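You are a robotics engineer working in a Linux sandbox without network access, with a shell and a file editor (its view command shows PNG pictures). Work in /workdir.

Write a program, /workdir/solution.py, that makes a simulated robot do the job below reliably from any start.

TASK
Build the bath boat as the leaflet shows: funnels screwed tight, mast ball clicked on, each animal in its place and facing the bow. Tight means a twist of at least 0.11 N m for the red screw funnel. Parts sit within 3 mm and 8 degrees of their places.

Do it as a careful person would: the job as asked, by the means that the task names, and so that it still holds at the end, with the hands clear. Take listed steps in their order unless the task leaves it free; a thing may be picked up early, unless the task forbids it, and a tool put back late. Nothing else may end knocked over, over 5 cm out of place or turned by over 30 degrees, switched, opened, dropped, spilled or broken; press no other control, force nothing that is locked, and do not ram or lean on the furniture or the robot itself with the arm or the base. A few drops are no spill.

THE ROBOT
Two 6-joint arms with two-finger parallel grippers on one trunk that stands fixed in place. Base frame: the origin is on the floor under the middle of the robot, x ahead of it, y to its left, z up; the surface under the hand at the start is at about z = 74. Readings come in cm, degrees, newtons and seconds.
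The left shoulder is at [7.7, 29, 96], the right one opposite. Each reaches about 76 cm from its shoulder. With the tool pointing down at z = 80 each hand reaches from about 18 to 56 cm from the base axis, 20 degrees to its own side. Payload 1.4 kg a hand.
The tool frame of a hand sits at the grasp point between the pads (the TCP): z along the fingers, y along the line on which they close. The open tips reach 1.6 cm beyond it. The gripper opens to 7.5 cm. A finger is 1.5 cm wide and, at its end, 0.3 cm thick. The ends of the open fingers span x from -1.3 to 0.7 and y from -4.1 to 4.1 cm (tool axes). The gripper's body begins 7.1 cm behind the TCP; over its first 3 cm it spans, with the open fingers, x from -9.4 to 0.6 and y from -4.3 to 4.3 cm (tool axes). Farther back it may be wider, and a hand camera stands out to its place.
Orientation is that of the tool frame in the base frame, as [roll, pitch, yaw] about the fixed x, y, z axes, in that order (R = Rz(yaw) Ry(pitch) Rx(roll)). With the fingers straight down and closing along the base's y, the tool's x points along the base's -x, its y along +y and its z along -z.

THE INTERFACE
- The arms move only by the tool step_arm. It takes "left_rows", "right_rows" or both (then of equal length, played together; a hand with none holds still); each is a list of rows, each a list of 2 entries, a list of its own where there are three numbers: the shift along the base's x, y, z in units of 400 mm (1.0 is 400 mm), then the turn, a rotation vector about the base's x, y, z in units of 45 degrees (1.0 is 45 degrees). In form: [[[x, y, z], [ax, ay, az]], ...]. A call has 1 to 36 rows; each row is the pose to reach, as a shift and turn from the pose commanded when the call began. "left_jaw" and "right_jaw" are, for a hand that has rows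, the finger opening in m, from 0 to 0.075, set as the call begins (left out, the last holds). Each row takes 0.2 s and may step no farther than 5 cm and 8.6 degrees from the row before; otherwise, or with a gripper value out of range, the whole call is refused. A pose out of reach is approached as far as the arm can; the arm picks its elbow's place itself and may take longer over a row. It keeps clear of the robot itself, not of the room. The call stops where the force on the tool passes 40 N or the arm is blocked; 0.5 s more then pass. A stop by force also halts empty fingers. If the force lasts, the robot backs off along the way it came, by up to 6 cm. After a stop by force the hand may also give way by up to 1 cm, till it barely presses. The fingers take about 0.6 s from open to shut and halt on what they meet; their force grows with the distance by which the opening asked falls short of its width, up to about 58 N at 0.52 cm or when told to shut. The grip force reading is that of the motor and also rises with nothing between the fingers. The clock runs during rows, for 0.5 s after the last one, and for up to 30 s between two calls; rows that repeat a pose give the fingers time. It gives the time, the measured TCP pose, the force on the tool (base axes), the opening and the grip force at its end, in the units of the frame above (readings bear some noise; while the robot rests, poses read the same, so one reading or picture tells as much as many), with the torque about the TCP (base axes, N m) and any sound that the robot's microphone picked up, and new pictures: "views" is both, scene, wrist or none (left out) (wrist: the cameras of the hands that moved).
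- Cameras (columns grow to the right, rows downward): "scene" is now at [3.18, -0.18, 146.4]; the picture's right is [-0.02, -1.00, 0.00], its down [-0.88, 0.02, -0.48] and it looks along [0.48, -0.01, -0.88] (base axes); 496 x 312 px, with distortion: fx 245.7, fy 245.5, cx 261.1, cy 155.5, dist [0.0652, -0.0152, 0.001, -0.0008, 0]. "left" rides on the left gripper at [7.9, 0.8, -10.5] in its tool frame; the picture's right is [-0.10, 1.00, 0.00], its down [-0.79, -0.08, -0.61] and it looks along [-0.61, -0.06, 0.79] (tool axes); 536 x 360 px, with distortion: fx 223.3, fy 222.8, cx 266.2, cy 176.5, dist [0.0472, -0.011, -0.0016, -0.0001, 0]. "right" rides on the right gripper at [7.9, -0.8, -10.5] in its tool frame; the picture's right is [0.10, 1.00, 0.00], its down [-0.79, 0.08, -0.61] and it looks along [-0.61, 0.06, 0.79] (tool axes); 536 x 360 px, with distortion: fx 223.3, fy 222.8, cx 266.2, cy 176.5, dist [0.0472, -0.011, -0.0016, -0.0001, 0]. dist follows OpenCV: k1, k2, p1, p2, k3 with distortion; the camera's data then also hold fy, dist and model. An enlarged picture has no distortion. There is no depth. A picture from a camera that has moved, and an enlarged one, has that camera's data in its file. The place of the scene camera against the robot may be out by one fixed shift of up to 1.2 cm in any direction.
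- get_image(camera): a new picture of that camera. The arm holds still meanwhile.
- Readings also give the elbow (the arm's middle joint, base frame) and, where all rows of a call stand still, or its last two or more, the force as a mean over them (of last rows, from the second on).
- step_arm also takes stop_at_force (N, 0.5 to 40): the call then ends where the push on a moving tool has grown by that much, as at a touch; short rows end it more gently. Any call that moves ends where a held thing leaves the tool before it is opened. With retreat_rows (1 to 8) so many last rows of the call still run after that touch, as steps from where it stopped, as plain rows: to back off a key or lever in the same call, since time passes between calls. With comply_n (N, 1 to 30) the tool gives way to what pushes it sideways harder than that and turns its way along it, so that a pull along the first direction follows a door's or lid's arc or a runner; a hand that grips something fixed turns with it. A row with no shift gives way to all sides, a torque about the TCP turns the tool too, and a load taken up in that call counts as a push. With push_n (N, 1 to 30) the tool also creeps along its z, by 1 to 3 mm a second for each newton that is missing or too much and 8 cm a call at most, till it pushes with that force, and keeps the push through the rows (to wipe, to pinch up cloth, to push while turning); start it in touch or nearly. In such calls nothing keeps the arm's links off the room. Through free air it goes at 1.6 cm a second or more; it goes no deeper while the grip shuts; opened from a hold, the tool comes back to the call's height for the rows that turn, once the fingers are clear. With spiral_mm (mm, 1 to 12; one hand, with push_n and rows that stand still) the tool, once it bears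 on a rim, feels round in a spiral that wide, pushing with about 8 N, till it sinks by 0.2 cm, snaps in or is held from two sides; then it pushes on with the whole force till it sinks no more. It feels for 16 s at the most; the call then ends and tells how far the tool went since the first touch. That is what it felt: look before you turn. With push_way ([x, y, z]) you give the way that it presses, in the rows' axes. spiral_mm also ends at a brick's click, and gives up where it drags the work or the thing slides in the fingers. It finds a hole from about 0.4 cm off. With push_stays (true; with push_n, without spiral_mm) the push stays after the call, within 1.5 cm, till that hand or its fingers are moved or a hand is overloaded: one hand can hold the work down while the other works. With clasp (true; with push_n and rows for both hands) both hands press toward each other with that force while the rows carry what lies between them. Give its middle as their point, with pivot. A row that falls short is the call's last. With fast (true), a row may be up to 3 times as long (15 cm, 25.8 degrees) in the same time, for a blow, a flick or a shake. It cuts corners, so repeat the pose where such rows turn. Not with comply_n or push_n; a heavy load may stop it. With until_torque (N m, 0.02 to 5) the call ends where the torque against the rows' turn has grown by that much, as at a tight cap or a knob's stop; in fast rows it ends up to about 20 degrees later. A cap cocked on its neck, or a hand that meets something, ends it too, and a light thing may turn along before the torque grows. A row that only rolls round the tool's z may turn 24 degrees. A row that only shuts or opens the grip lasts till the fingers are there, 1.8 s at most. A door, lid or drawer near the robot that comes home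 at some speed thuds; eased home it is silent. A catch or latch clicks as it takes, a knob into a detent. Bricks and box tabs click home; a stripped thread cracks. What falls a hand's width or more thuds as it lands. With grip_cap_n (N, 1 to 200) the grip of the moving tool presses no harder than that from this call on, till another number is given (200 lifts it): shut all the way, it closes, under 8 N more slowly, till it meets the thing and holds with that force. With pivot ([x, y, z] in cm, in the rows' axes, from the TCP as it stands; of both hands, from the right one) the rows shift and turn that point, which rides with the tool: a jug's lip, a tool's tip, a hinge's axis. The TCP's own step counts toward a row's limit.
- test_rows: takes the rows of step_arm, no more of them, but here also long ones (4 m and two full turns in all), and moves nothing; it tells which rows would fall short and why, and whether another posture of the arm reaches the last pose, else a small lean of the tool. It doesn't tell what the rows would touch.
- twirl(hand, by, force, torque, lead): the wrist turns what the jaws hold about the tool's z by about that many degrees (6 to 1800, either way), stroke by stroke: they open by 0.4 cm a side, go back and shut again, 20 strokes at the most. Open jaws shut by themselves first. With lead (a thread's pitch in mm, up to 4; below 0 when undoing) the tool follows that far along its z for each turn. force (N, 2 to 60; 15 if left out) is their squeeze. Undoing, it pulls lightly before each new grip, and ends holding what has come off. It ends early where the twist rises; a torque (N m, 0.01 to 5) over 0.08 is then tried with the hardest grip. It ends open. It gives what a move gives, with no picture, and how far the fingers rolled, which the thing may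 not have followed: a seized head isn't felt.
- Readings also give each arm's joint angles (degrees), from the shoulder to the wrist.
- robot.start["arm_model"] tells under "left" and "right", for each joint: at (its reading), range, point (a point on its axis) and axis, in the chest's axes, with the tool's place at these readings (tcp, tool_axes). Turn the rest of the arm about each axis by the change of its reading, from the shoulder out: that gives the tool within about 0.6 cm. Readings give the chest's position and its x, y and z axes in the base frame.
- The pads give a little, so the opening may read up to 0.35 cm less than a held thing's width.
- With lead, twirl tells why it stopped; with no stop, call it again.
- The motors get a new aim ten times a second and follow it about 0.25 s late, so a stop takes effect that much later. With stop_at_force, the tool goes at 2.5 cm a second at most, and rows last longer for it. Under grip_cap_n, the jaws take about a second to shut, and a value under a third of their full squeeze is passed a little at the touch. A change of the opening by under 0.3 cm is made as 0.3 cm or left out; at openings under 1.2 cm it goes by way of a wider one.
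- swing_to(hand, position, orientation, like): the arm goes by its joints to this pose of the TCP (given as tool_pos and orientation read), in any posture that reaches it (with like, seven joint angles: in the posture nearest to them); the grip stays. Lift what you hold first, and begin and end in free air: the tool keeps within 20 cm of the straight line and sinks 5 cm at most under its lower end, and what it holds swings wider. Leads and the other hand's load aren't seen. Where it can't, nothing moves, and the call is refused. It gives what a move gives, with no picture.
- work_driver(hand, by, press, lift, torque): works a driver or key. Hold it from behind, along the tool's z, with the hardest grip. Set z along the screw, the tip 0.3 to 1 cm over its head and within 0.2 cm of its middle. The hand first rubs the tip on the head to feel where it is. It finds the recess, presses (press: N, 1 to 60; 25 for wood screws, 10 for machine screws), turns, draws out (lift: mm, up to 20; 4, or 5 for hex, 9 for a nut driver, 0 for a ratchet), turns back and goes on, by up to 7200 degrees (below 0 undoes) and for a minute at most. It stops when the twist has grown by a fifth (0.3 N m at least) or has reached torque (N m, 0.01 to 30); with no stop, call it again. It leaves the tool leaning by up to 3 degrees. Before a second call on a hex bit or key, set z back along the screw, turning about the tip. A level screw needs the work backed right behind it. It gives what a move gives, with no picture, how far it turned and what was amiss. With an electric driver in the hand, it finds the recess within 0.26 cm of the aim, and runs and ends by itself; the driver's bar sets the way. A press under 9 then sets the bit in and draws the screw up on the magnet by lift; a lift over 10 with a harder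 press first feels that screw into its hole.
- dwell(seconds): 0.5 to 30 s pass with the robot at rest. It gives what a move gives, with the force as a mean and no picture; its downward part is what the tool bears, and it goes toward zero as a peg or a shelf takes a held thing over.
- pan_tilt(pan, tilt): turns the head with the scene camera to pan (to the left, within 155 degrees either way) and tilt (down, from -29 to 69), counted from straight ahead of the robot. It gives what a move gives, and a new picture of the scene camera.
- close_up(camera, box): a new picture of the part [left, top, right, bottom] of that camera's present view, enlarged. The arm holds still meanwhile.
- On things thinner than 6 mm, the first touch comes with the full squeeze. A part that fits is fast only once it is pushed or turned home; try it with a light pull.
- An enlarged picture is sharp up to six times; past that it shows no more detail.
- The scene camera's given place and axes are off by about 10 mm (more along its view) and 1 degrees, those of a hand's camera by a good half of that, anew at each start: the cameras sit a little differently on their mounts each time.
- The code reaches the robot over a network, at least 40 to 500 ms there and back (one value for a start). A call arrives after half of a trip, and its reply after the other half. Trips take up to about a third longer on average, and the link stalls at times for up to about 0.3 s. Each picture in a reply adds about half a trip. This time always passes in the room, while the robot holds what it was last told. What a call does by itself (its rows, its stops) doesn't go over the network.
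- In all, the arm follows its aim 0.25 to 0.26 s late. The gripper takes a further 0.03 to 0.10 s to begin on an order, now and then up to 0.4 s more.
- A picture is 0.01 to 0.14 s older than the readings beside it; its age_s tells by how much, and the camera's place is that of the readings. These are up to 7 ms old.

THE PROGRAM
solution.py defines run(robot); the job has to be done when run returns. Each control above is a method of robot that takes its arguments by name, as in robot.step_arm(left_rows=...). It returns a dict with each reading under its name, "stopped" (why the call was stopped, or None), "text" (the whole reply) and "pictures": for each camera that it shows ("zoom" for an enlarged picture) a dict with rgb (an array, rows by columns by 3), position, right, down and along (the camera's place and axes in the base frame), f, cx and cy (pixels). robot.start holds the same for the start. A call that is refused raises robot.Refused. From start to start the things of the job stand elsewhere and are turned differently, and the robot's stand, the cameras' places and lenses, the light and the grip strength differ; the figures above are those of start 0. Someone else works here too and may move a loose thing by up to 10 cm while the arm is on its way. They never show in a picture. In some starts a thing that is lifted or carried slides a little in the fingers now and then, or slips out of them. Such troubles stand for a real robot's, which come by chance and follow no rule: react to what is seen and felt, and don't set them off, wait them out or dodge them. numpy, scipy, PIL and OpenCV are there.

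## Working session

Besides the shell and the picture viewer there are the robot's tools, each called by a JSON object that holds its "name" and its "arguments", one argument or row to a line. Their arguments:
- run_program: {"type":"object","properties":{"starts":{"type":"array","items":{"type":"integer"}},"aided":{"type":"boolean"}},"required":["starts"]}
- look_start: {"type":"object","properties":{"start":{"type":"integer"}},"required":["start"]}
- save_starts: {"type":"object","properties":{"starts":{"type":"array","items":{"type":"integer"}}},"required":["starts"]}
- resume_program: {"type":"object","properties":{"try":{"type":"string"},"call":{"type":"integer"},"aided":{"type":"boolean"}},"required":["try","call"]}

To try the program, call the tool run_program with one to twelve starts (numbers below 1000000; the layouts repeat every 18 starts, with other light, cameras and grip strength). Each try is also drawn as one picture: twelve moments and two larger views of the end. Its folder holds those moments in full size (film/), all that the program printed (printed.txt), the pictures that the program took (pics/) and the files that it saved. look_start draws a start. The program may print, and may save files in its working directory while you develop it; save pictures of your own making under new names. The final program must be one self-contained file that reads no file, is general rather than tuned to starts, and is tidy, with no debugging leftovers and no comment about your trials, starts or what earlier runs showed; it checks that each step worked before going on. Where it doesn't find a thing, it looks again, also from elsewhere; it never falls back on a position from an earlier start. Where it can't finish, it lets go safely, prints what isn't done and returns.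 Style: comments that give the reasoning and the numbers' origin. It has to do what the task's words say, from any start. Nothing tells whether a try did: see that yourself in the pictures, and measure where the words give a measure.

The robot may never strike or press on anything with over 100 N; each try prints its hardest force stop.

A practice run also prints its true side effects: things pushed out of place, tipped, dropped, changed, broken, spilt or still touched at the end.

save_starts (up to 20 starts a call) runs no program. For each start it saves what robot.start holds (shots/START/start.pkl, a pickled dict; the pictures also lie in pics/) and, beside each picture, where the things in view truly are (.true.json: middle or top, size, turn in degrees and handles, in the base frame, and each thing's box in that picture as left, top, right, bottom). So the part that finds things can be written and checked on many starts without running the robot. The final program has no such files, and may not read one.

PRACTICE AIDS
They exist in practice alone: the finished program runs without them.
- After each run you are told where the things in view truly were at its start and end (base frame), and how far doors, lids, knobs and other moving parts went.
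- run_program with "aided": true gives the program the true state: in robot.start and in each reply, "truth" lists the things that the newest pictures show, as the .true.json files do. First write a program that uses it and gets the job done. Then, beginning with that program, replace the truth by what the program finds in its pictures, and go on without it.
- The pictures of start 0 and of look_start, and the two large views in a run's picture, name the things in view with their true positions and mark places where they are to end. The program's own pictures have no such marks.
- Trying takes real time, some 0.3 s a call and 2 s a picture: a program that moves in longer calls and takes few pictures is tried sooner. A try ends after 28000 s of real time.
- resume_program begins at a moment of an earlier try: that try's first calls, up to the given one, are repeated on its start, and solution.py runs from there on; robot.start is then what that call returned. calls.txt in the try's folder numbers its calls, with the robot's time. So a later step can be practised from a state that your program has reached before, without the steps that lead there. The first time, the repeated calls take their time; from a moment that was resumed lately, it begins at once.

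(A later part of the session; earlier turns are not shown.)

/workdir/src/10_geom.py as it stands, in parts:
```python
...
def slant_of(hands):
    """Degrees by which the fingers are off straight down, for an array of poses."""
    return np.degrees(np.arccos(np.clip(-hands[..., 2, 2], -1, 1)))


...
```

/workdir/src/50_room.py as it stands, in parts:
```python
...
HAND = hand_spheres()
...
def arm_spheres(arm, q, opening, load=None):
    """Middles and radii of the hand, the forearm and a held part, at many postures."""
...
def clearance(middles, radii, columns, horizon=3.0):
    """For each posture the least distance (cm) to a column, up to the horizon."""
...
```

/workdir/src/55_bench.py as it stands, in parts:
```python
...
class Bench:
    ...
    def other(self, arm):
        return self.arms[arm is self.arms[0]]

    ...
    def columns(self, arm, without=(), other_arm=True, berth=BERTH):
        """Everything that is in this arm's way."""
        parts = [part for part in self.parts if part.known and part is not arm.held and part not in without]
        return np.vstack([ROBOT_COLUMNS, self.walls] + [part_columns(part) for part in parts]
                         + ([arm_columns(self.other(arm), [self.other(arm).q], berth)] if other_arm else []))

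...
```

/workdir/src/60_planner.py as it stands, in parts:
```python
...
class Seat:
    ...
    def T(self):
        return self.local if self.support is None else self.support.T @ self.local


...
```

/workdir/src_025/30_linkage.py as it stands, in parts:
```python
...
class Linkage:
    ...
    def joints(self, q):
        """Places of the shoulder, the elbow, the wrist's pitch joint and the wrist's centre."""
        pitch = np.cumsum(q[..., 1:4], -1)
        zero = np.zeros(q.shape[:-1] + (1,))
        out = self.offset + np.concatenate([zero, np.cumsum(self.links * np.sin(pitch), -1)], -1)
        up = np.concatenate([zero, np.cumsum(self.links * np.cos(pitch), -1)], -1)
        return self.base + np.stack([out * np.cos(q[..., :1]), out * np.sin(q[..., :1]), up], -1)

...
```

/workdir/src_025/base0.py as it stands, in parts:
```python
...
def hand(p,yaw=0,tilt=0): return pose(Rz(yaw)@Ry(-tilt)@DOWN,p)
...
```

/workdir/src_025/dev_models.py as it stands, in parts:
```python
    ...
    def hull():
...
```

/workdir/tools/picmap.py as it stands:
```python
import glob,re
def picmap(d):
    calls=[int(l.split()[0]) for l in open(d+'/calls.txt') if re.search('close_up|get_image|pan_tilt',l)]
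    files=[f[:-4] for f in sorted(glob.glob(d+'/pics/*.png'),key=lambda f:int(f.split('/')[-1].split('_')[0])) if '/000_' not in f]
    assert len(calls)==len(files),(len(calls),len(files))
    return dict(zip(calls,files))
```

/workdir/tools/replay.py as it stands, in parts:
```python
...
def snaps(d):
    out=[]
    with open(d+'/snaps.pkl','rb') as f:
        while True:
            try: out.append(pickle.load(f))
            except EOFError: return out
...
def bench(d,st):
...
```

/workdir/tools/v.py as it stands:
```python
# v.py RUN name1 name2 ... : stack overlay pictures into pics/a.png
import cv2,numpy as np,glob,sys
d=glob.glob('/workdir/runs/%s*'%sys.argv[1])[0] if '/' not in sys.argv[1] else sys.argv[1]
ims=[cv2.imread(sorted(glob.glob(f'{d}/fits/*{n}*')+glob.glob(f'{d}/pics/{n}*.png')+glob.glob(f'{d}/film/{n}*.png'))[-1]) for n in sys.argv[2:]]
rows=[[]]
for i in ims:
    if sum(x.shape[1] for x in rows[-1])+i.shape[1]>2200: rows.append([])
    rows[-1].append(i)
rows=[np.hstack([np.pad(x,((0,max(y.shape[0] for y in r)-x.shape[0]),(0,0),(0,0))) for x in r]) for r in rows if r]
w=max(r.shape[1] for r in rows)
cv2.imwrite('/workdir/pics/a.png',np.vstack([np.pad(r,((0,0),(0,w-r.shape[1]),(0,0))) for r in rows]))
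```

```bash
cd /workdir && cat src/42_eyes.py src/30_linkage.py && cat tools/ed.py tools/ck.py tools/sum.sh tools/show.sh
```

```text
class Eye:
    """One of the three cameras; frame is where it truly is."""

    def __init__(self, robot, name, frame, data):
        self.robot, self.name, self.frame = robot, name, frame
        self.balance = colour_balance(data['rgb'])
        self.lens = Picture(data, frame, self.balance)
        self.k1, self.k2 = data['dist'][:2] if data.get('dist') is not None else (0, 0)

    def whole(self):
        return Picture(self.robot.get_image(camera=self.name)['pictures'][self.name], self.frame, self.balance)

    def zoom(self, points, margin=0.5):
        """An enlarged picture of the points and of margin (cm) around them."""
        lens = self.lens
        X = apply(inverse(self.frame.T), points)
        ideal = np.clip(lens.pixels(X) - lens.centre, -1.5 * lens.f, 1.5 * lens.f)
        r2 = np.sum(ideal ** 2, 1, keepdims=True) / lens.f ** 2
        pixels = np.clip(lens.centre + ideal * (1 + self.k1 * r2 + self.k2 * r2 ** 2), 0, lens.size)
        pad = margin * lens.f / max(np.median(X[:, 2]), 5)
        low, high = pixels.min(0) - pad, pixels.max(0) + pad
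        size = lens.size * np.clip(((high - low) / lens.size).max(), 1 / 6, 1)   # sharp up to six times
        corner = np.clip((low + high - size) / 2, 0, lens.size - size)
        box = [round(float(v), 1) for v in (*corner, *(corner + size))]
        return Picture(self.robot.close_up(camera=self.name, box=box)['pictures']['zoom'], self.frame, self.balance)


class Part(Frame):
    """A part of the boat. known: its place has been seen. done: it sits on the boat."""

    def __init__(self, name, kind):
        super().__init__(np.eye(4), shape=kind.shape)
        self.name, self.kind, self.known, self.done = name, kind, False, False
        self.support = self.home = None   # what it goes on, and its seat there
        self.share = 0.0   # how well the head last saw its colours where it stands

    def attach(self, parent):
        self.local, self.parent = self.T if parent is None else inverse(parent.T) @ self.T, parent

    def points(self):
        return apply(self.T, self.kind.points)


def on_table(shift, turn):
    """The doubt of something that stands flat on the table."""
    return spread((shift, shift, 0.01), (0.05, 0.05, turn))


def colour_share(picture, thing, others):
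    """How much of what should be seen of the thing has its colours and stands out from the ground."""
    outline = picture.project(apply(thing.T, thing.shape.vertices))
    axes = np.linspace(np.maximum(outline.min(0) - 4, 0), np.minimum(outline.max(0) + 4, picture.size - 1), 28).T
    grid = np.stack(np.meshgrid(*axes), -1).reshape(-1, 2)
    index, depth, paint, owner = cast(picture, [thing] + [other for other in others if other is not thing], grid)
    paints = nearest_paint(len(grid), index, depth, np.where(owner == 0, paint, PAINT['any']))
    ground = paints == PAINT['table']
    seen = ~ground & (paints != PAINT['any'])
    if seen.sum() < 8:
        return 0.0
    features = colour_features(picture.colours(grid[None])[0])
    match = paint_match(features[seen], paints[seen])
    if ground.sum() > 8:
        match *= np.clip(np.linalg.norm(features[seen] - np.median(features[ground], 0), axis=1) / 0.15, 0, 1)
    return float(match.mean())


def standing(T):
    return lean_of(T) < 20


def recognise(picture, part, others, radius, turn=180, camera_doubts=None, starts=None):
    """Seeks a loose part within radius (cm) and turn (degrees) of where it is thought to be, or
    of each of the starts. Leaves it at the best place and gives that place's merit, 0 to 1."""
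    kind = part.kind
    step = 5 if kind.radius > 10 else 10 if kind.radius > 2.7 else 20
    best, results, tried = (0.0, {part: part.local}), [], []
    for part.local in starts or [part.local]:
        half = min(turn, kind.symmetry / 2 if standing(part.T) else 180)
        yaws = np.arange(-half, half + 1, step) if half > ROUND / 2 else [0]
        results += seek(picture, part, others, radius, yaws, max(0.12, kind.radius / 35))
    for score, T in sorted(results, key=lambda result: -result[0]):
        if len(tried) == (8 if starts else 3) or tried and score < 0.75 * tried[0][0]:
            break
        if all(length(difference(T @ same, other)[3:]) > math.radians(2 * step) for _, other in tried for same in kind.turns):
            tried.append((score, T))
            part.local, reach = T, max(0.25, kind.radius / 18)
            doubt = on_table(1, 0.01 if kind.symmetry == ROUND else 10)
            if not standing(T):
                doubt = about_point(spread((1, 1, 0.1), (6, 6, 10)), -T[:3, :3] @ kind.middle)
            doubts = {part: doubt, **(camera_doubts or {})}
            fit = Fit(doubts, [([picture], [part], others)], (reach, reach / 2.5), 90)
            support, count = fit.support(part)
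            merit = support * min(1, count / 30) * math.sqrt(colour_share(picture, part, others))
            merit *= 1 if standing(T) else 0.9   # some look the same either way up
            best = max(best, (merit, {frame: frame.local for frame in doubts}), key=lambda entry: entry[0])
            fit.undo()
    for frame, local in best[1].items():
        frame.local = local
    return best[0]


def square_up(picture, part, others):
    """From above, only the faint edges of its square peg tell how an animal's body is turned.
    They stand out from the grain once the steps are summed along each edge."""
    start, shape, scores = part.local, part.shape, {}
    straight = shape.sharp & (np.linalg.norm(np.diff(shape.vertices[shape.edges], axis=1)[:, 0], axis=1) > 0.6)
    shifts = np.stack(np.meshgrid(*[np.arange(-4, 5)] * 2), -1).reshape(-1, 1, 2)
    for yaw in range(-45, 45, 3):
        part.local = start @ upright(0, 0, 0, yaw)
        outline = Outline(picture, part, [part] + [other for other in others if other is not part])
        members = outline.edge[:, None] == np.flatnonzero(straight)
        a, b = [np.log(picture.colours(outline.found + shifts + side * outline.normal).sum(-1) + 24) for side in (1.5, -1.5)]
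        counts = members.sum(0)
        scores[yaw] = (np.tanh(np.abs((a - b) @ members) / (counts + 3) / 0.15) @ counts).max() / (counts.sum() + 40)
    part.local = start @ upright(0, 0, 0, max(scores, key=scores.get))


def visible(lens, camera, points, things):
    """Which of the points a camera would see from that pose."""
    picture, X = copy.copy(lens), apply(inverse(camera), points)
    picture.frame = Frame(camera)
    index, depth, _, _ = cast(picture, things, picture.pixels(X))
    inside = ((picture.pixels(X) > 0) & (picture.pixels(X) < picture.size)).all(1)
    return inside & ~np.isin(np.arange(len(X)), index[depth < X[index, 2] - 0.3])


class Plan:
    """The table from straight above, put together from pictures; rows run along x."""

    CELL, NEAR, FAR, SIDE = 0.25, 16, 88, 64

    def __init__(self, pictures):
        self.picture = pictures[0]
        x, y = np.meshgrid(np.arange(self.NEAR, self.FAR, self.CELL), np.arange(-self.SIDE, self.SIDE, self.CELL),
                           indexing='ij')
        self.points = np.stack([x, y, np.full(x.shape, TABLE + 1)], -1)
        self.rgb, self.seen = np.zeros(x.shape + (3,), np.float32), np.zeros(x.shape, bool)
        for picture in pictures:
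            pixels = picture.project(self.points)
            inside = ((pixels > 1) & (pixels < picture.size - 2)).all(-1)
            self.rgb[inside] = picture.colours(pixels)[inside]
            self.seen |= inside
        self.table = np.median(self.rgb[self.seen], 0)
        self.features = colour_features(self.rgb)
        change = self.features - colour_features(self.table)
        self.lightness, self.chroma = change[..., 0], np.hypot(change[..., 1], change[..., 2])

    def disc(self, radius):
        return cv2.getStructuringElement(cv2.MORPH_ELLIPSE, (2 * int(radius / self.CELL) + 1,) * 2)

    def cover(self, things):
        """The cells that these things hide, or that no picture shows."""
        mask = np.zeros(self.seen.shape, np.uint8)
        for thing in things:
            pixels = self.picture.project(apply(thing.T, thing.shape.vertices))
            cells = (self.picture.on_plane(pixels, TABLE + 1)[:, 1::-1] - (-self.SIDE, self.NEAR)) / self.CELL
            cv2.fillConvexPoly(mask, cv2.convexHull(np.clip(cells, -5000, 5000).astype(np.int32)), 1)
        return (cv2.dilate(mask, self.disc(0.5)) > 0) | ~self.seen

    def closed(self, mask, radius):
        return cv2.morphologyEx(mask.astype(np.uint8), cv2.MORPH_CLOSE, self.disc(radius))

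    def foreign(self, things):
        """Cells that are plainly not table; darker ones may be shadows."""
        return self.closed(((self.lightness > 0.13) | (self.chroma > 0.08)) & ~self.cover(things), 1)

    def beyond(self, things):
        """The leaflet and the floor: foreign patches far wider than any loose part."""
        return cv2.morphologyEx(self.foreign(things), cv2.MORPH_OPEN, self.disc(7))

    def patches(self, mask, least):
        """Middles and inner radii of the patches whose inner radius is at least that (cm)."""
        depth = cv2.GaussianBlur(cv2.distanceTransform(mask, cv2.DIST_L2, 5) * self.CELL, (0, 0), 4 * least)
        peaks = np.argwhere((depth > least) & (depth == cv2.dilate(depth, self.disc(1))))
        found = []
        for cell in sorted(map(tuple, peaks), key=lambda cell: -depth[cell]):
            if all(length(self.points[cell] - point) > 1.3 * size + 1 for point, size in found):
                found.append((self.points[cell], depth[cell]))
        return found

    def spots(self, things, kinds):
        """For each patch that none of the things explains, the kinds whose size and colours it has."""
        free = ~self.cover(things)
        coloured = (self.chroma > 0.11) & free
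        if min(kind.radius for kind in kinds) > 10:
            searches = [(self.closed(coloured, 1.3), 2.5, kinds)]
        else:
            free &= self.beyond(things) == 0
            plain = np.where(free & ~coloured, self.lightness, 0)
            ground = cv2.medianBlur((plain * 200 + 128).clip(0, 255).astype(np.uint8), 55) / 200 - 0.64
            pale = free & ~coloured & (plain > ground + 0.075) & (ground < 0.08)
            searches = [(self.closed(coloured & free, 0.8), 0.33, [kind for kind in kinds if not kind.grey]),
                        (self.closed(pale, 0.8), 0.5, [kind for kind in kinds if kind.grey])]
        for mask, least, sought in searches:
            for spot, size in self.patches(mask, least):
                near = self.features[np.linalg.norm(self.points - spot, axis=-1) < max(size, 0.8)]
                yield spot, [kind for kind in sought if 0.3 * kind.girth < size < 1.6 * kind.girth + 0.4 and np.mean(
                    np.max([paint_match(near, paint) for paint in kind.paints], 0) > 0.4) > 0.3]

    def walls(self, things):
        """The leaflet as a row of upright blocks, 30 cm high; floor beside the table is none."""
        mask = self.foreign(things) & cv2.dilate(self.beyond(things), self.disc(5))
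        blocks = []
        for first in range(0, mask.shape[1], 12):
            rows = np.flatnonzero(mask[:, first:first + 12].sum(1) > 3)
            if len(rows) and self.points[rows[0], first, 0] > 45:
                x, y = self.points[rows[0], first, :2]
                blocks.append((x + 10, y + 1.5, 1, 0, TABLE + 30, 10.5, 1.5, 0))
        return np.array(blocks, np.float32).reshape(-1, 8)


def survey(eye, parts, scenery):
    """Finds the parts whose places aren't known, the two large ones first. Gives the plan."""
    plan = Plan([eye.zoom([(x, y, TABLE) for x in (Plan.NEAR, Plan.FAR) for y in (-2 * side, side * Plan.SIDE)])
                 for side in (1, -1)])
    for large in (True, False):
        wanted = [part for part in parts if not part.known and (part.kind.radius > 10) == large]
        others = scenery + [part for part in parts if part.known]
        candidates = []
        sample = {part.kind: part for part in wanted}
        for spot, kinds in plan.spots(others, list(sample)) if wanted else []:
            picture = eye.zoom([spot], 22 if large else 11) if kinds else None
            for kind in kinds:
                part = sample[kind]
                at = picture.on_plane(picture.project(spot), TABLE + kind.bulk)
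                part.parent, part.local = None, upright(at[0], at[1], TABLE)
                merit = recognise(picture, part, others, 1.5 + kind.radius / 3)
                candidates.append((merit, part.name, part.local, colour_share(picture, part, others)))
        taken = []
        for merit, name, T, share in sorted(candidates, key=lambda candidate: -candidate[0]):
            part = next((part for part in wanted if part.name == name and not part.known), None)
            # The large two can't be mistaken, but fit badly as long as the camera isn't calibrated.
            if part and merit > (0.15 if large else 0.4) and all(
                    length(T[:3, 3] - other.T[:3, 3]) > other.kind.girth + 1 for other in taken):
                part.local, part.known, part.share = T, True, share
                taken.append(part)
        trace('survey', candidates, parts, plan)
    return plan
# --------------------------------------------------------------------------
# Arm kinematics
# --------------------------------------------------------------------------

def turns(axis, angles):
    """Rotation matrices about one coordinate axis for an array of angles (rad)."""
    c, s = np.cos(angles), np.sin(angles)
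    R = np.zeros(np.shape(angles) + (3, 3))
    i, j = (axis + 1) % 3, (axis + 2) % 3
    R[..., axis, axis], R[..., i, i], R[..., j, j], R[..., i, j], R[..., j, i] = 1, c, c, -s, s
    return R


class Linkage:
    """Closed-form kinematics, for whole arrays of poses. The joints (rad) are: azimuth, three
    pitches (0 is straight on), the wrist's sideways bend and its roll."""

    # The model's ranges with a margin for the joints' sag; the elbow stays off its stretch.
    LOW = np.radians([-135, -60, 10, -70, -80, -114])
    HIGH = np.radians([135, 112, 150, 98, 80, 114])

    def __init__(self, model, chest):
        base, shoulder, _, elbow, wrist, bend, roll = np.array(model['point']) + chest
        roll_axis = unit(np.array(model['axis'][6]))
        centre = roll + roll_axis * ((bend - roll) @ roll_axis)
        self.base = np.array([base[0], base[1], shoulder[2]])
        self.offset = length(shoulder - self.base)
        self.links = np.array([length(elbow - shoulder), length(wrist - elbow), length(centre - wrist)])
        self.tcp = np.array(model['tool_axes']) @ (np.array(model['tcp']) + chest - centre)

    def joints(self, q):
        """Places of the shoulder, the elbow, the wrist's pitch joint and the wrist's centre."""
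        pitch = np.cumsum(q[..., 1:4], -1)
        zero = np.zeros(q.shape[:-1] + (1,))
        out = self.offset + np.concatenate([zero, np.cumsum(self.links * np.sin(pitch), -1)], -1)
        up = np.concatenate([zero, np.cumsum(self.links * np.cos(pitch), -1)], -1)
        return self.base + np.stack([out * np.cos(q[..., :1]), out * np.sin(q[..., :1]), up], -1)

    def forward(self, q):
        R = turns(2, q[..., 0]) @ turns(1, q[..., 1:4].sum(-1)) @ turns(0, q[..., 4]) @ turns(2, q[..., 5])
        T = np.zeros(q.shape[:-1] + (4, 4))
        T[..., :3, :3], T[..., :3, 3], T[..., 3, 3] = R, self.joints(q)[..., 3, :] + R @ self.tcp, 1
        return T

    def backward(self, T):
        """Elbow-up joints; beyond the reach the elbow comes out straight, which is out of range."""
        centre = T[..., :3, 3] - T[..., :3, :3] @ self.tcp - self.base
        azimuth = np.arctan2(centre[..., 1], centre[..., 0])
        M = turns(2, -azimuth) @ T[..., :3, :3]
        pitch = np.arctan2(M[..., 0, 2], M[..., 2, 2]) % (2 * np.pi)
        upper, fore, short = self.links
        out = np.hypot(centre[..., 0], centre[..., 1]) - self.offset - short * np.sin(pitch)
        up = centre[..., 2] - short * np.cos(pitch)
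        elbow = np.arccos(np.clip((out ** 2 + up ** 2 - upper ** 2 - fore ** 2) / (2 * upper * fore), -1, 1))
        shoulder = np.arctan2(out, up) - np.arctan2(fore * np.sin(elbow), upper + fore * np.cos(elbow))
        return np.stack([azimuth, shoulder, elbow, pitch - shoulder - elbow,
                         -np.arcsin(np.clip(M[..., 1, 2], -1, 1)), np.arctan2(M[..., 1, 0], M[..., 1, 1])], -1)

    def margin(self, q):
        """Degrees to the nearest joint limit; below zero the posture can't be taken."""
        return np.degrees(np.minimum(q - self.LOW, self.HIGH - q).min(-1))

    def axes(self, q):
        """A point on each joint's axis, and its direction."""
        shoulder, elbow, wrist, centre = self.joints(q)
        plane = turns(2, q[0])
        across = plane[:, 1]
        pitched = plane @ turns(1, q[1:4].sum())
        return (np.array([self.base, shoulder, elbow, wrist, centre, centre]),
                np.array([(0, 0, 1), across, across, across, pitched[:, 0], (pitched @ turns(0, q[4]))[:, 2]]))

    def jacobian(self, q, point=None):
        """Shift of a point that rides with the hand (the TCP if none is given), and turn."""
        point = self.forward(q)[:3, 3] if point is None else point
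        places, ways = self.axes(q)
        return np.vstack([np.cross(ways, point - places).T, ways.T])

    def gravity(self, q):
        """Torque of the arm's own weight on each joint (N m), from rough masses: it only
        gives the form of the sag, whose size is measured."""
        places, ways = self.axes(q)
        masses = [(1.3, (places[1] + places[2]) / 2), (0.9, (places[2] + places[3]) / 2), (0.45, places[3]),
                  (0.4, places[4]), (0.9, places[5] + 5 * ways[5])]
        torque = np.zeros(6)
        for last, (mass, at) in enumerate(masses, 2):
            lever = at - places[:last]
            torque[:last] += 0.0981 * mass * (lever[:, 0] * ways[:last, 1] - lever[:, 1] * ways[:last, 0])
        return torque

def sub(f,a,b):
    f='/workdir/src/'+f; s=open(f).read(); assert s.count(a)>=1,(f,a); open(f,'w').write(s.replace(a,b))
def cut(f,a,b,new):
    f='/workdir/src/'+f; s=open(f).read(); i=s.index(a); k=s.index(b,i) if b else len(s); open(f,'w').write(s[:i]+new+s[k:])
# B=load('runs/029_start36/ck18.pkl') : bench from a checkpoint, no robot
from replay import *
def load(path):
    path=os.path.join('/workdir',path); st=pickle.load(open(path,'rb')); st['args']=[]; st['kw']={}
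    B=bench(os.path.dirname(path),st)[0]; return B
def named(B,n): return [p for p in B.parts if p.name==n and not p.done]
#!/bin/bash
# sum.sh RUN : one-line-per-step summary of all starts of a run
for d in /workdir/runs/$1_*; do echo "## $d"; python - $d <<'P'
import sys,re
L=open(sys.argv[1]+'/log.txt').read().split('\n'); out=[]; cur=None
for l in L:
    w=l.split()
    if '=====' in l: cur=[' '.join(w[4:]),0,0,[]]; out.append(cur)
    elif cur is None: continue
    elif len(w)>2 and w[2]=='try': cur[1]+=1
    elif len(w)>2 and w[2]=='stopover': cur[2]+=1
    elif 'TROUBLE' in l or 'FAILED' in l and 0 or 'Error' in l or 'REPLY' in l: cur[3].append('@'+w[0]+' '+' '.join(w[3:] if 'Error' not in l else w)[:90])
print('; '.join('%s%s%s%s'%(n,' t%d'%t if t>1 else '',' s%d'%s if s else '',' '+str(e) if e else '') for n,t,s,e in out if t>1 or s or e), '| last:',out[-1][0] if out else '',L[-2] if len(L)>1 else '')
P
done
#!/bin/bash
# show.sh RUNDIR [grep -v pattern] [tail]
grep -v "^ \+File\|^    \|^$\|Traceback" /workdir/runs/$1*/log.txt | grep -v "${2:-zzzz}" | cut -c1-190 | tail -${3:-60}
```

```bash
cd /workdir && grep -n "^def \|^class \|    def " src/40_vision.py && sed -n '/^class Frame/,/^class Picture/p' src/40_vision.py | head -80; nproc; free -g | head -2
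```

```text
5:def spread(shift=0.0, turn=0.0):
11:def about_point(doubt, lever):
18:class Frame:
21:    def __init__(self, local, parent=None, shape=None):
25:    def T(self):
28:    def lineage(self):
32:def colour_features(rgb):
42:def paint_match(features, paint):
55:class Picture:
58:    def __init__(self, data, frame, balance):
72:    def pixels(self, points):
76:    def project(self, points):
79:    def on_plane(self, pixel, z):
85:    def colours(self, pixels):
91:def camera_pose(data):
96:def colour_balance(rgb):
103:def cast(picture, things, pixels):
132:def nearest_paint(count, index, depth, paint):
139:class Outline:
142:    def __init__(self, picture, thing, scenery, most=260):
190:    def search(self, distance):
227:    def residuals(self):
236:    def tolerance(self):
241:class Fit:
244:    def __init__(self, doubts, views, reaches, most=260):
262:    def undo(self):
266:    def equations(self, outline, width):
282:    def prior_equations(self):
290:    def _step(self, share):
303:    def doubt(self, frame):
307:    def support(self, thing):
319:def seek(picture, thing, others, radius, yaws=(0,), grain=0.12):
class Frame:
    """A pose relative to a parent; a thing is a frame that has a shape."""

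    def __init__(self, local, parent=None, shape=None):
        self.local, self.parent, self.shape = local.copy(), parent, shape

    @property
    def T(self):
        return self.local if self.parent is None else self.parent.T @ self.local

    def lineage(self):
        return [self] + ([] if self.parent is None else self.parent.lineage())


def colour_features(rgb):
    """Log brightness and two chroma axes (red-green, yellow-blue) that ignore the lighting."""
    r, g, b = rgb[..., 0], rgb[..., 1], rgb[..., 2]
    grey = (r + g + b) / 3 + 8
    return np.stack([0.6 * np.log(grey), (r - g) / grey * 0.71, (r + g - 2 * b) / grey * 0.41], -1)


PAINT_FEATURES = colour_features(np.array(list(PAINTS.values()), np.float32))


def paint_match(features, paint):
    """0 to 1: how well the chroma suits the paint. Gloss and shade change the saturation
    much more than the hue, so the saturation is judged more loosely."""
    wanted = PAINT_FEATURES[paint][..., 1:]
    strength = np.linalg.norm(wanted, axis=-1)
    way = unit(wanted)
    along = features[..., 1] * way[..., 0] + features[..., 2] * way[..., 1]
    across = features[..., 1] * way[..., 1] - features[..., 2] * way[..., 0]
    off = np.where(strength < 0.01, np.hypot(features[..., 1], features[..., 2]), across)
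    loose = np.where(paint == PAINT['stripes'], 0.6, 0.07 + 0.33 * strength)
    return np.exp(-0.5 * (((along - strength) / loose) ** 2 + (off / (0.07 + 0.08 * strength)) ** 2))


class Picture:
2
               total        used        free      shared  buff/cache   available
Mem:               3           0           3           0           0           3
```

```bash
cd /workdir && awk '/===== 2 wheel/,/===== 3/' runs/029_start20/log.txt | cut -c1-200 | head -50; echo; awk '/===== 1 hull/,0' runs/029_start22/log.txt | cut -c1-200 | head -30; cat tools/replay.py; ls runs/029_start22
```

```text
 142  219 ===== 2 wheel
 149  232 refind wheel 0.86 [0.08 0.11 0.  ] [ 0.  -0.  -0.7] 0.00
 153  240 grip wheel left 7.33 tilt 30.00 miss [ 0.11 -0.01  0.06] width 5.00 4.96 [ 4. 43. 79. 35. 22. 38.]
 156  242 load wheel 0.87 [ 0.13 -0.    0.01] [0.1 0.7 0. ]
 159  251 observer right -3.92 [ 26.  50.  47.  51. -45. -51.]
 165  258 load wheel 0.77 [-0.01  0.01  0.02] [-0.  -0.4  0.2]
 165  258 measure wheel [-0.17 -0.19  2.27] 0.21 -0.02 ['0.76', '0.78'] drift [-0.   -0.01 -0.15] [-0.18  0.15 -0.07]
 170  262 load wheel 0.77 [-0.01 -0.    0.  ] [-0.1 -0.1  0. ]
 170  262 measure wheel [0.3  0.48 3.37] 0.45 0.15 ['0.76', '0.79'] drift [ 0.04  0.1  -0.05] [-0.14  0.13 -0.09]
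 175  265 load wheel 0.78 [ 0.01  0.   -0.01] [0.  0.1 0.1]
 175  265 measure wheel [0.58 0.74 3.29] 2.81 0.12 ['0.80', '0.78'] drift [ 0.09  0.02 -0.01] [-0.16  0.11 -0.11]
 180  268 load wheel 0.75 [ 0.    0.01 -0.  ] [-0.1  0.1 -0.1]
 180  268 measure wheel [0.46 0.31 3.33] 1.53 -0.07 ['0.76', '0.77'] drift [ 0.07 -0.06  0.04] [-0.17  0.12 -0.12]
 182  273 try wheel 0 [1.07 1.84 2.11] 4.25 -0.29 entry 1.72 aside [0. 0.] [0. 0.]
 186  273 TROUBLE the boat isn't where it was
 190  286 find boat 0.76 [-0.2   0.73  0.  ] [ 0.  -0.   6.2]
 192  286 survey []  MISSING []
 192  286 survey []  MISSING []
 195  293 observer right -4.59 [ 46.   0. 102.  38.   4.   6.]
 201  300 TROUBLE the boat isn't where it was
 205  312 find boat 0.79 [ 1.66 -1.75  0.  ] [ 0.  -0.   4.1]
 207  312 survey []  MISSING []
 207  312 survey []  MISSING []
 210  320 observer right -3.62 [ 43. -10. 115.  35.  10.  13.]
 216  326 TROUBLE the boat isn't where it was
 220  338 find boat 0.83 [-0.27  0.47  0.  ] [ 0.  -0.   0.8]
 222  338 survey []  MISSING []
 222  338 survey []  MISSING []
 225  346 observer right -4.33 [ 40.  -2. 119.  11.   1.   2.]
 231  352 attempt wheel 0.25 [ 0.   -0.04 -0.01] [ 0.4 -0.1 -0.3]
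 231  352 attempt wheel 0.21 [ 0.79 -0.11 -0.39] [ 0.8 13.2 -2.7]
 231  352 attempt wheel 0.22 [ 0.59 -0.01 -0.31] [ 0.1 11.9 -0. ]
 231  352 load wheel 0.72 [-1.36 -0.03  0.04] [  0.4 -19.5  -0.8]
 231  352 measure wheel [-0.34 -0.17  1.49] 17.41 -0.28 ['0.76', '0.80'] drift [-0.11  0.   -0.16] [-0.12  0.   -0.19]
 231  352 TROUBLE the wheel has shifted too far in the fingers
 233  360 stopover wheel [47.15 42.   74.  ] y15.0 l0.0 inf 3.48
 237  368 load wheel 0.88 [ 0.01  0.   -0.01] [ 0.1  0.1 -0.3]
 243  375 confirm wheel [-0.04  0.1   0.  ] 0.00 0.12 0.89
 247  381 refind wheel 0.84 [-0.1  -0.18  0.  ] [ 0.   0.  -0.1] 0.00
 251  389 grip wheel left 3.41 tilt 0.00 miss [-0.24  0.06 -0.2 ] width 5.00 4.92 [16. 55. 55. 70.  2.  0.]
 254  391 load wheel 0.93 [0.18 0.03 0.29] [-0.3  0.2 -0.1]
 257  398 observer right -3.87 [ 21.  43.  49.  62. -53. -62.]
 263  408 attempt wheel 0.63 [-0.36 -0.03  0.2 ] [ 0.5 -5.7  0.2]
 263  408 load wheel 0.80 [-0.39 -0.02  0.27] [ 0.3 -5.6  0.1]
 263  408 measure wheel [0.31 0.13 2.41] 5.71 -0.39 ['0.79', '0.79'] drift [-0.04 -0.07 -0.14] [-0.12  0.08 -0.06]
 268  412 load wheel 0.82 [-0.   -0.01  0.  ] [ 0.2 -0.   0.1]
 268  412 measure wheel [0.05 0.03 2.5 ] 0.13 0.14 ['0.81', '0.85'] drift [ 0.03 -0.09 -0.14] [-0.17  0.15 -0.07]
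 269  415 try wheel 0 [-0.01  0.    1.14] 0.22 0.03 entry 1.72 aside [0. 0.] [0. 0.]
 273  415 load wheel 0.81 [-0.01 -0.   -0.01] [-0.1 -0.1 -0. ]
 273  415 measure wheel [-0.01  0.01  1.19] 0.44 0.07 ['0.80', '0.77'] drift [ 0.08 -0.12 -0.09] [-0.13  0.08 -0.07]

  98  124 ===== 1 hull
 102  133 refind deck 0.83 [-0.2   0.07 -0.  ] [ 0.   0.  -0.1] 0.00
 106  140 grip deck right 0.03 tilt 0.00 miss [0.19 0.08 0.2 ] width 0.45 0.42 [ 59.  58.  52.  65.  -2. -31.]
 109  142 load deck 0.85 [-0.    0.01 -0.04] [-0.3  0.  -0. ]
 114  158 refind hull 0.81 [ 0.29 -0.04  0.  ] [ 0.  0. -0.] 0.01
 118  166 grip hull left 4.81 tilt 50.00 miss [ 0.23 -0.12 -0.04] width 1.00 0.90 [-19.  66.  35.  29.  21.  15.]
 121  168 load hull 0.71 [0.22 0.01 0.07] [-0.3 -0.6  0.1]
 126  182 load hull 0.66 [ 0.01  0.01 -0.06] [0.1 0.1 0.1]
 132  190 confirm hull [-0.1   0.05  0.  ] 0.02 0.66 0.85
 135  195 load deck 0.83 [-0.   -0.    0.02] [-0.2 -0.  -0.1]
 135  195 Traceback (most recent call last):
  File "solution.py", line 2811, in run
    try: _run(ROBOT[0])
         ~~~~^^^^^^^^^^
  File "solution.py", line 2696, in run
    B.build(); log('BUILT'); print('BUILT')
    ~~~~~~~^^
  File "solution.py", line 2615, in build
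    self.next_step()
    ~~~~~~~~~~~~~~^^
  File "solution.py", line 2628, in next_step
    self.bring_hull()
    ~~~~~~~~~~~~~~~^^
  File "solution.py", line 2662, in bring_hull
    self.place(right, self.stopover(self.deck, self.seat(self.deck))[1])
    ~~~~~~~~~~^^^^^^^^^^^^^^^^^^^^^^^^^^^^^^^^^^^^^^^^^^^^^^^^^^^^^^^^^^
  File "solution.py", line 2394, in place
    costs = self.place_costs(arm, part, seat).ravel()
            ~~~~~~~~~~~~~~~~^^^^^^^^^^^^^^^^^
  File "solution.py", line 1875, in place_costs
# offline replay of one vision step from snaps.pkl:  B,args,kw=bench(run,snap)
import os; os.environ['OFFLINE']='1'
from lib import *
import lib
from picmap import picmap
QUIET=[False]
class Fake:
    def __init__(s,d,start,n): s.m=picmap(d); s.start=start; s.n=n; s.t=0
    def pic(s,key):
        s.n+=1; f=s.m[s.n]; data=json.load(open(f+'.json')); data['rgb']=cv2.imread(f+'.png')[...,::-1]; return {'pictures':{key:data}}
    def get_image(s,camera): return s.pic(camera)
    def close_up(s,camera,box): return s.pic('zoom')
def snaps(d):
    out=[]
    with open(d+'/snaps.pkl','rb') as f:
        while True:
            try: out.append(pickle.load(f))
            except EOFError: return out
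CACHE={}
def bench(d,st):
    if d not in CACHE:
        ck=pickle.load(open(sorted(glob.glob(d+'/ck*.pkl'))[0],'rb')); r=Fake(d,ck['start'],0); B=Builder(r); B.head=Eye(r,'scene',Frame(ck['headT']),ck['head']); B.all=list(B.parts); CACHE[d]=B
    B=CACHE[d]; B.robot.n=st['n']; lib.ROBOT[0]=B.robot; st=pickle.loads(pickle.dumps(st))
    B.parts=[]
    for s in st['parts']: B.parts.append(next(p for p in B.all if p.name==s['name'] and p not in B.parts))
    fr=lambda f:None if f is None else B.parts[f[1]] if f[0]=='part' else B.arms[f[1]].hand
    B.__dict__.update(st['B']); B.head.frame.local=st['headT']; B.observer=None if st.get('observer') is None else B.arms[st['observer']]
    for a,s in zip(B.arms,st['arms']): a.camera.local=s.pop('camera'); a.held=fr(s.pop('held')); a.__dict__.update(s); a.update_frames()
    for p,s in zip(B.parts,st['parts']): p.parent=fr(s.pop('parent')); p.support=fr(s.pop('support',None)); p.__dict__.update(s)
    args=[B.arms[x[1]] if x[0]=='arm' else B.parts[x[1]] if x[0]=='part' else Seat(None if x[1] is None else B.parts[x[1]],*x[2:]) if x[0]=='seat' else x[1] for x in st['args']]
    return B,args,st['kw']
def name_of(st):
    for x in st['args']:
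        if x[0]=='part': return st['parts'][x[1]]['name']
    if st['args']:
        h=st['arms'][st['args'][0][1]]['held']; return h and st['parts'][h[1]]['name']
src=open('/workdir/src/dev.py').read()
exec(src[src.index('ROBOT=[None]'):src.index('def check(b)')],vars(lib)); lib.LOG[0]=sys.stdout
os.makedirs('/workdir/off',exist_ok=True); os.chdir('/workdir/off')
def quiet(): lib.LOG[0]=open(os.devnull,'w'); lib.overlay=lambda *a:None
calls.txt
ck01.pkl
film
film.png
fits
log.txt
pics
printed.txt
snaps.pkl
solution.py
```

```bash
cd /workdir/tools && cat > t40.py <<'E'
from replay import *
d='/workdir/runs/029_start20'
for st in snaps(d):
    if 156<st['n']<190 and st['what']=='measure':
        B,args,kw=bench(d,st); arm=args[0]
        m,r=arm_spheres(arm,arm.q[None],arm.opening)
        cols=B.columns(arm,other_arm=False)
        cl=np.array([clearance(m[:,k:k+1],r[k:k+1],cols)[0] for k in range(len(r))])
        k=cl.argsort()[:3]
        print(st['n'],np.degrees(arm.q).round(),np.degrees(arm.q-arm.target).round(1),'bias',arm.bias[:3].round(2),cl[k].round(2),[HAND[i,:4].round(1) if i<len(HAND) else i for i in k], m[0,k[0]].round(1), 'force',arm.force, 'slant',slant_of(arm.hand.T))
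print(B.hull.T.round(2))
E
python t40.py; cd ..; ls runs/029_start20/fits | grep "^01[5-9]"; python tools/v.py runs/029_start20 0165_measure 0170_measure 0180_measure
```

```text
161 [-21.  16. 112.  40.  30.  65.] [ 0.   0.1  0.5 -0.4 -0.3 -0.2] bias [ 0.06 -0.11  0.06] [1.79 1.79 2.  ] [array([0.4, 0.2, 1.4, 0.2], dtype=float32), array([ 0.4, -0.2,  1.4,  0.2], dtype=float32), array([-0.1,  0.2,  1.4,  0.2], dtype=float32)] [36.8 13.8 80.4] force [0.8 0.5 2.7] slant 30.233849612811046
166 [-21.  16. 110.  41.  30.  64.] [-0.1 -0.6 -1.4  1.5  0.2 -0.3] bias [-0.28  0.13 -0.69] [2.77 2.78 3.  ] [array([0.4, 0.2, 1.4, 0.2], dtype=float32), array([ 0.4, -0.2,  1.4,  0.2], dtype=float32), array([-0.1,  0.2,  1.4,  0.2], dtype=float32)] [37.4 13.3 81.4] force [4.4 1.8 7.3] slant 30.610018479180543
171 [-21.  15. 112.  38.  31.  64.] [ 0.  -1.2 -0.1 -1.2  0.9 -0.3] bias [-0.89  0.61 -1.44] [2.68 2.74 2.9 ] [array([ 0.4, -0.2,  1.4,  0.2], dtype=float32), array([0.4, 0.2, 1.4, 0.2], dtype=float32), array([-0.1, -0.2,  1.4,  0.2], dtype=float32)] [32.3 13.1 81.2] force [ 1.4  1.9 12.5] slant 31.884516123065644
176 [-21.  15. 111.  40.  31.  65.] [ 0.2 -1.2 -0.4  0.5  1.1  0.1] bias [-1.11  0.86 -2.22] [2.63 2.66 2.86] [array([ 0.4, -0.2,  1.4,  0.2], dtype=float32), array([0.4, 0.2, 1.4, 0.2], dtype=float32), array([-0.1, -0.2,  1.4,  0.2], dtype=float32)] [31.9 13.3 81.3] force [-2.6  2.3 15.9] slant 31.579798375236845
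182 [-21.  18. 112.  34.  32.  65.] [ 0.2 -0.4 -1.2 -2.4  1.4  0.1] bias [-1.41  1.24 -2.89] [1.62 1.86 2.02] [array([0.4, 0.2, 1.4, 0.2], dtype=float32), array([-0.1,  0.2,  1.4,  0.2], dtype=float32), array([0.4, 0.2, 0.9, 0.2], dtype=float32)] [38.7 12.7 80.2] force [-2.5  4.5 20.8] slant 33.14474808342493
[[-0.    1.   -0.   34.34]
 [-1.   -0.   -0.   -3.31]
 [-0.    0.    1.   74.  ]
 [ 0.    0.    0.    1.  ]]
0165_measure.jpg
0170_measure.jpg
0175_measure.jpg
0180_measure.jpg
```

View /workdir/pics/a.png

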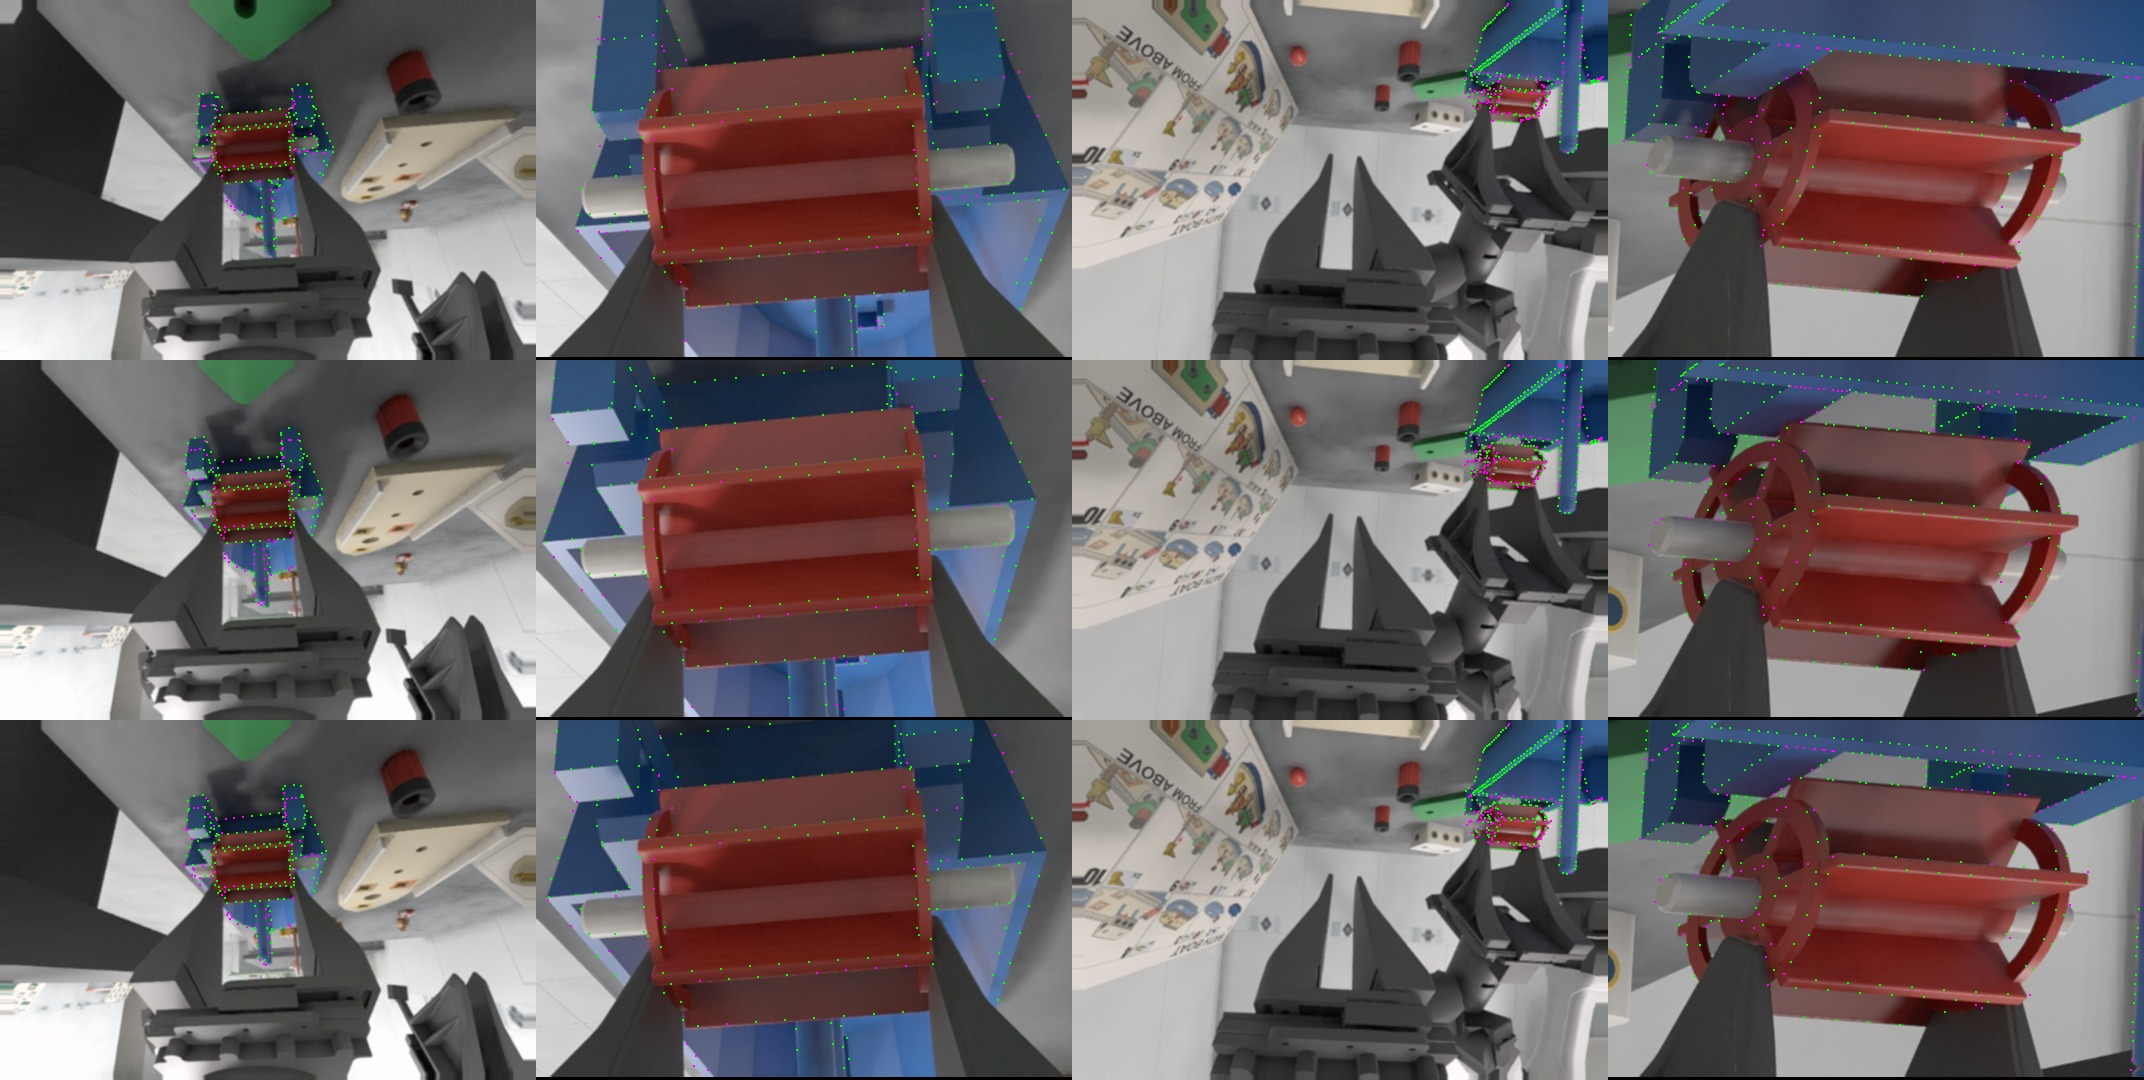

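```bash
cd /workdir/tools && cat >> t40.py <<'E'
for p in B.parts: print(p.name,p.T[:3,3].round(1),p.known, end='; ')
print(); print('camera',arm.camera.T[:3,3], 'joints',arm.linkage.joints(arm.q).round(1)); o=B.other(arm); print('other',o.hand.T[:3,3],o.camera.T[:3,3],o.linkage.joints(o.q).round(1))
m=picmap(d); print([ (k,v[-20:]) for k,v in m.items() if 155<k<193 and ('scene' in v or 'zoom' in v)])
E
python t40.py | tail -14; sed -n 155,192p ../runs/029_start20/calls.txt | cut -c1-120; ls ../runs/029_start20/film
```

```text
[[-0.    1.   -0.   34.34]
 [-1.   -0.   -0.   -3.31]
 [-0.    0.    1.   74.  ]
 [ 0.    0.    0.    1.  ]]
hull [34.3 -3.3 74. ] True; deck [52.  -5.9 74. ] True; wheel [36.3 12.3 77.2] True; ballast [27.3 24.1 74. ] True; cabin [33.3 32.6 74. ] True; roof [36.7 21.6 74. ] True; funnel [45.9 25.3 74. ] True; mast [ 39.6 -37.1  74. ] True; buoy [ 66.  -27.2  74. ] True; pennant [ 36.2 -31.9  74. ] True; ball [58.5 16.7 74. ] True; fox body [ 51.4 -34.4  74. ] True; fox head [ 28.5 -41.5  74. ] True; lion body [ 48.5 -28.2  74. ] True; lion head [ 68.5 -34.7  74. ] True; giraffe body [ 45.8 -44.9  74. ] True; giraffe head [ 48.8 -57.9  74. ] True; funnel [45.4 14.3 74. ] True; buoy [ 39.  -43.3  74. ] True; 
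camera [37.3  26.39 86.64] joints [[  7.9  29.3  96. ]
 [ 15.5  26.3 121.1]
 [ 33.6  19.4 104.9]
 [ 35.4  18.7  97.8]]
other [52.46  2.94 89.65] [ 53.17 -10.61  90.14] [[  7.8 -29.1  96. ]
 [ 25.9 -20.4 113.1]
 [ 48.5  -9.5 110.2]
 [ 52.   -7.8 104. ]]
[(156, 'tart20/pics/186_zoom'), (157, 'tart20/pics/187_zoom'), (163, 'tart20/pics/194_zoom'), (165, 'tart20/pics/196_zoom'), (168, 'tart20/pics/199_zoom'), (170, 'tart20/pics/201_zoom'), (173, 'tart20/pics/205_zoom'), (175, 'tart20/pics/207_zoom'), (178, 'tart20/pics/210_zoom'), (180, 'tart20/pics/212_zoom'), (184, 'tart20/pics/216_zoom'), (186, 'tart20/pics/218_zoom'), (190, 'tart20/pics/223_zoom'), (191, 'tart20/pics/224_zoom'), (192, 'tart20/pics/225_zoom')]
155 242.2 s get_image
156 242.3 s close_up
157 242.6 s close_up
158 248.4 s step_arm
159 250.6 s step_arm
160 256.1 s step_arm
161 258.3 s step_arm
162 258.3 s get_image
163 258.4 s close_up
164 258.6 s get_image
165 258.7 s close_up
166 261.9 s step_arm
167 262.0 s get_image
168 262.1 s close_up
169 262.2 s get_image
170 262.3 s close_up
171 265.1 s step_arm
172 265.1 s get_image
173 265.2 s close_up
174 265.4 s get_image
175 265.5 s close_up
176 268.1 s step_arm
177 268.2 s get_image
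178 268.4 s close_up
179 268.5 s get_image
180 268.6 s close_up
181 271.2 s step_arm
182 273.4 s step_arm
183 273.4 s get_image
184 273.6 s close_up
185 273.7 s get_image
186 273.8 s close_up
187 279.0 s step_arm
188 280.8 s step_arm
189 285.8 s step_arm
190 285.9 s close_up
191 286.1 s close_up
192 286.2 s close_up
00_0s.png
01_43s.png
02_91s.png
03_173s.png
04_281s.png
05_443s.png
06_652s.png
07_806s.png
08_1003s.png
09_1309s.png
10_1622s.png
11_1917s.png
```

```bash
cd /workdir && python - <<'E'
import cv2,numpy as np
a=cv2.imread('runs/029_start20/film/04_281s.png'); b=cv2.imread('runs/029_start20/pics/187_zoom.png'); c=cv2.imread('runs/029_start20/pics/193_left.png'); print(a.shape,b.shape)
h=600
ims=[cv2.resize(x,(int(x.shape[1]*h/x.shape[0]),h)) for x in (a,c)]
cv2.imwrite('pics/a.png',np.hstack(ims))
E
```

```text
(400, 640, 3) (312, 496, 3)
```

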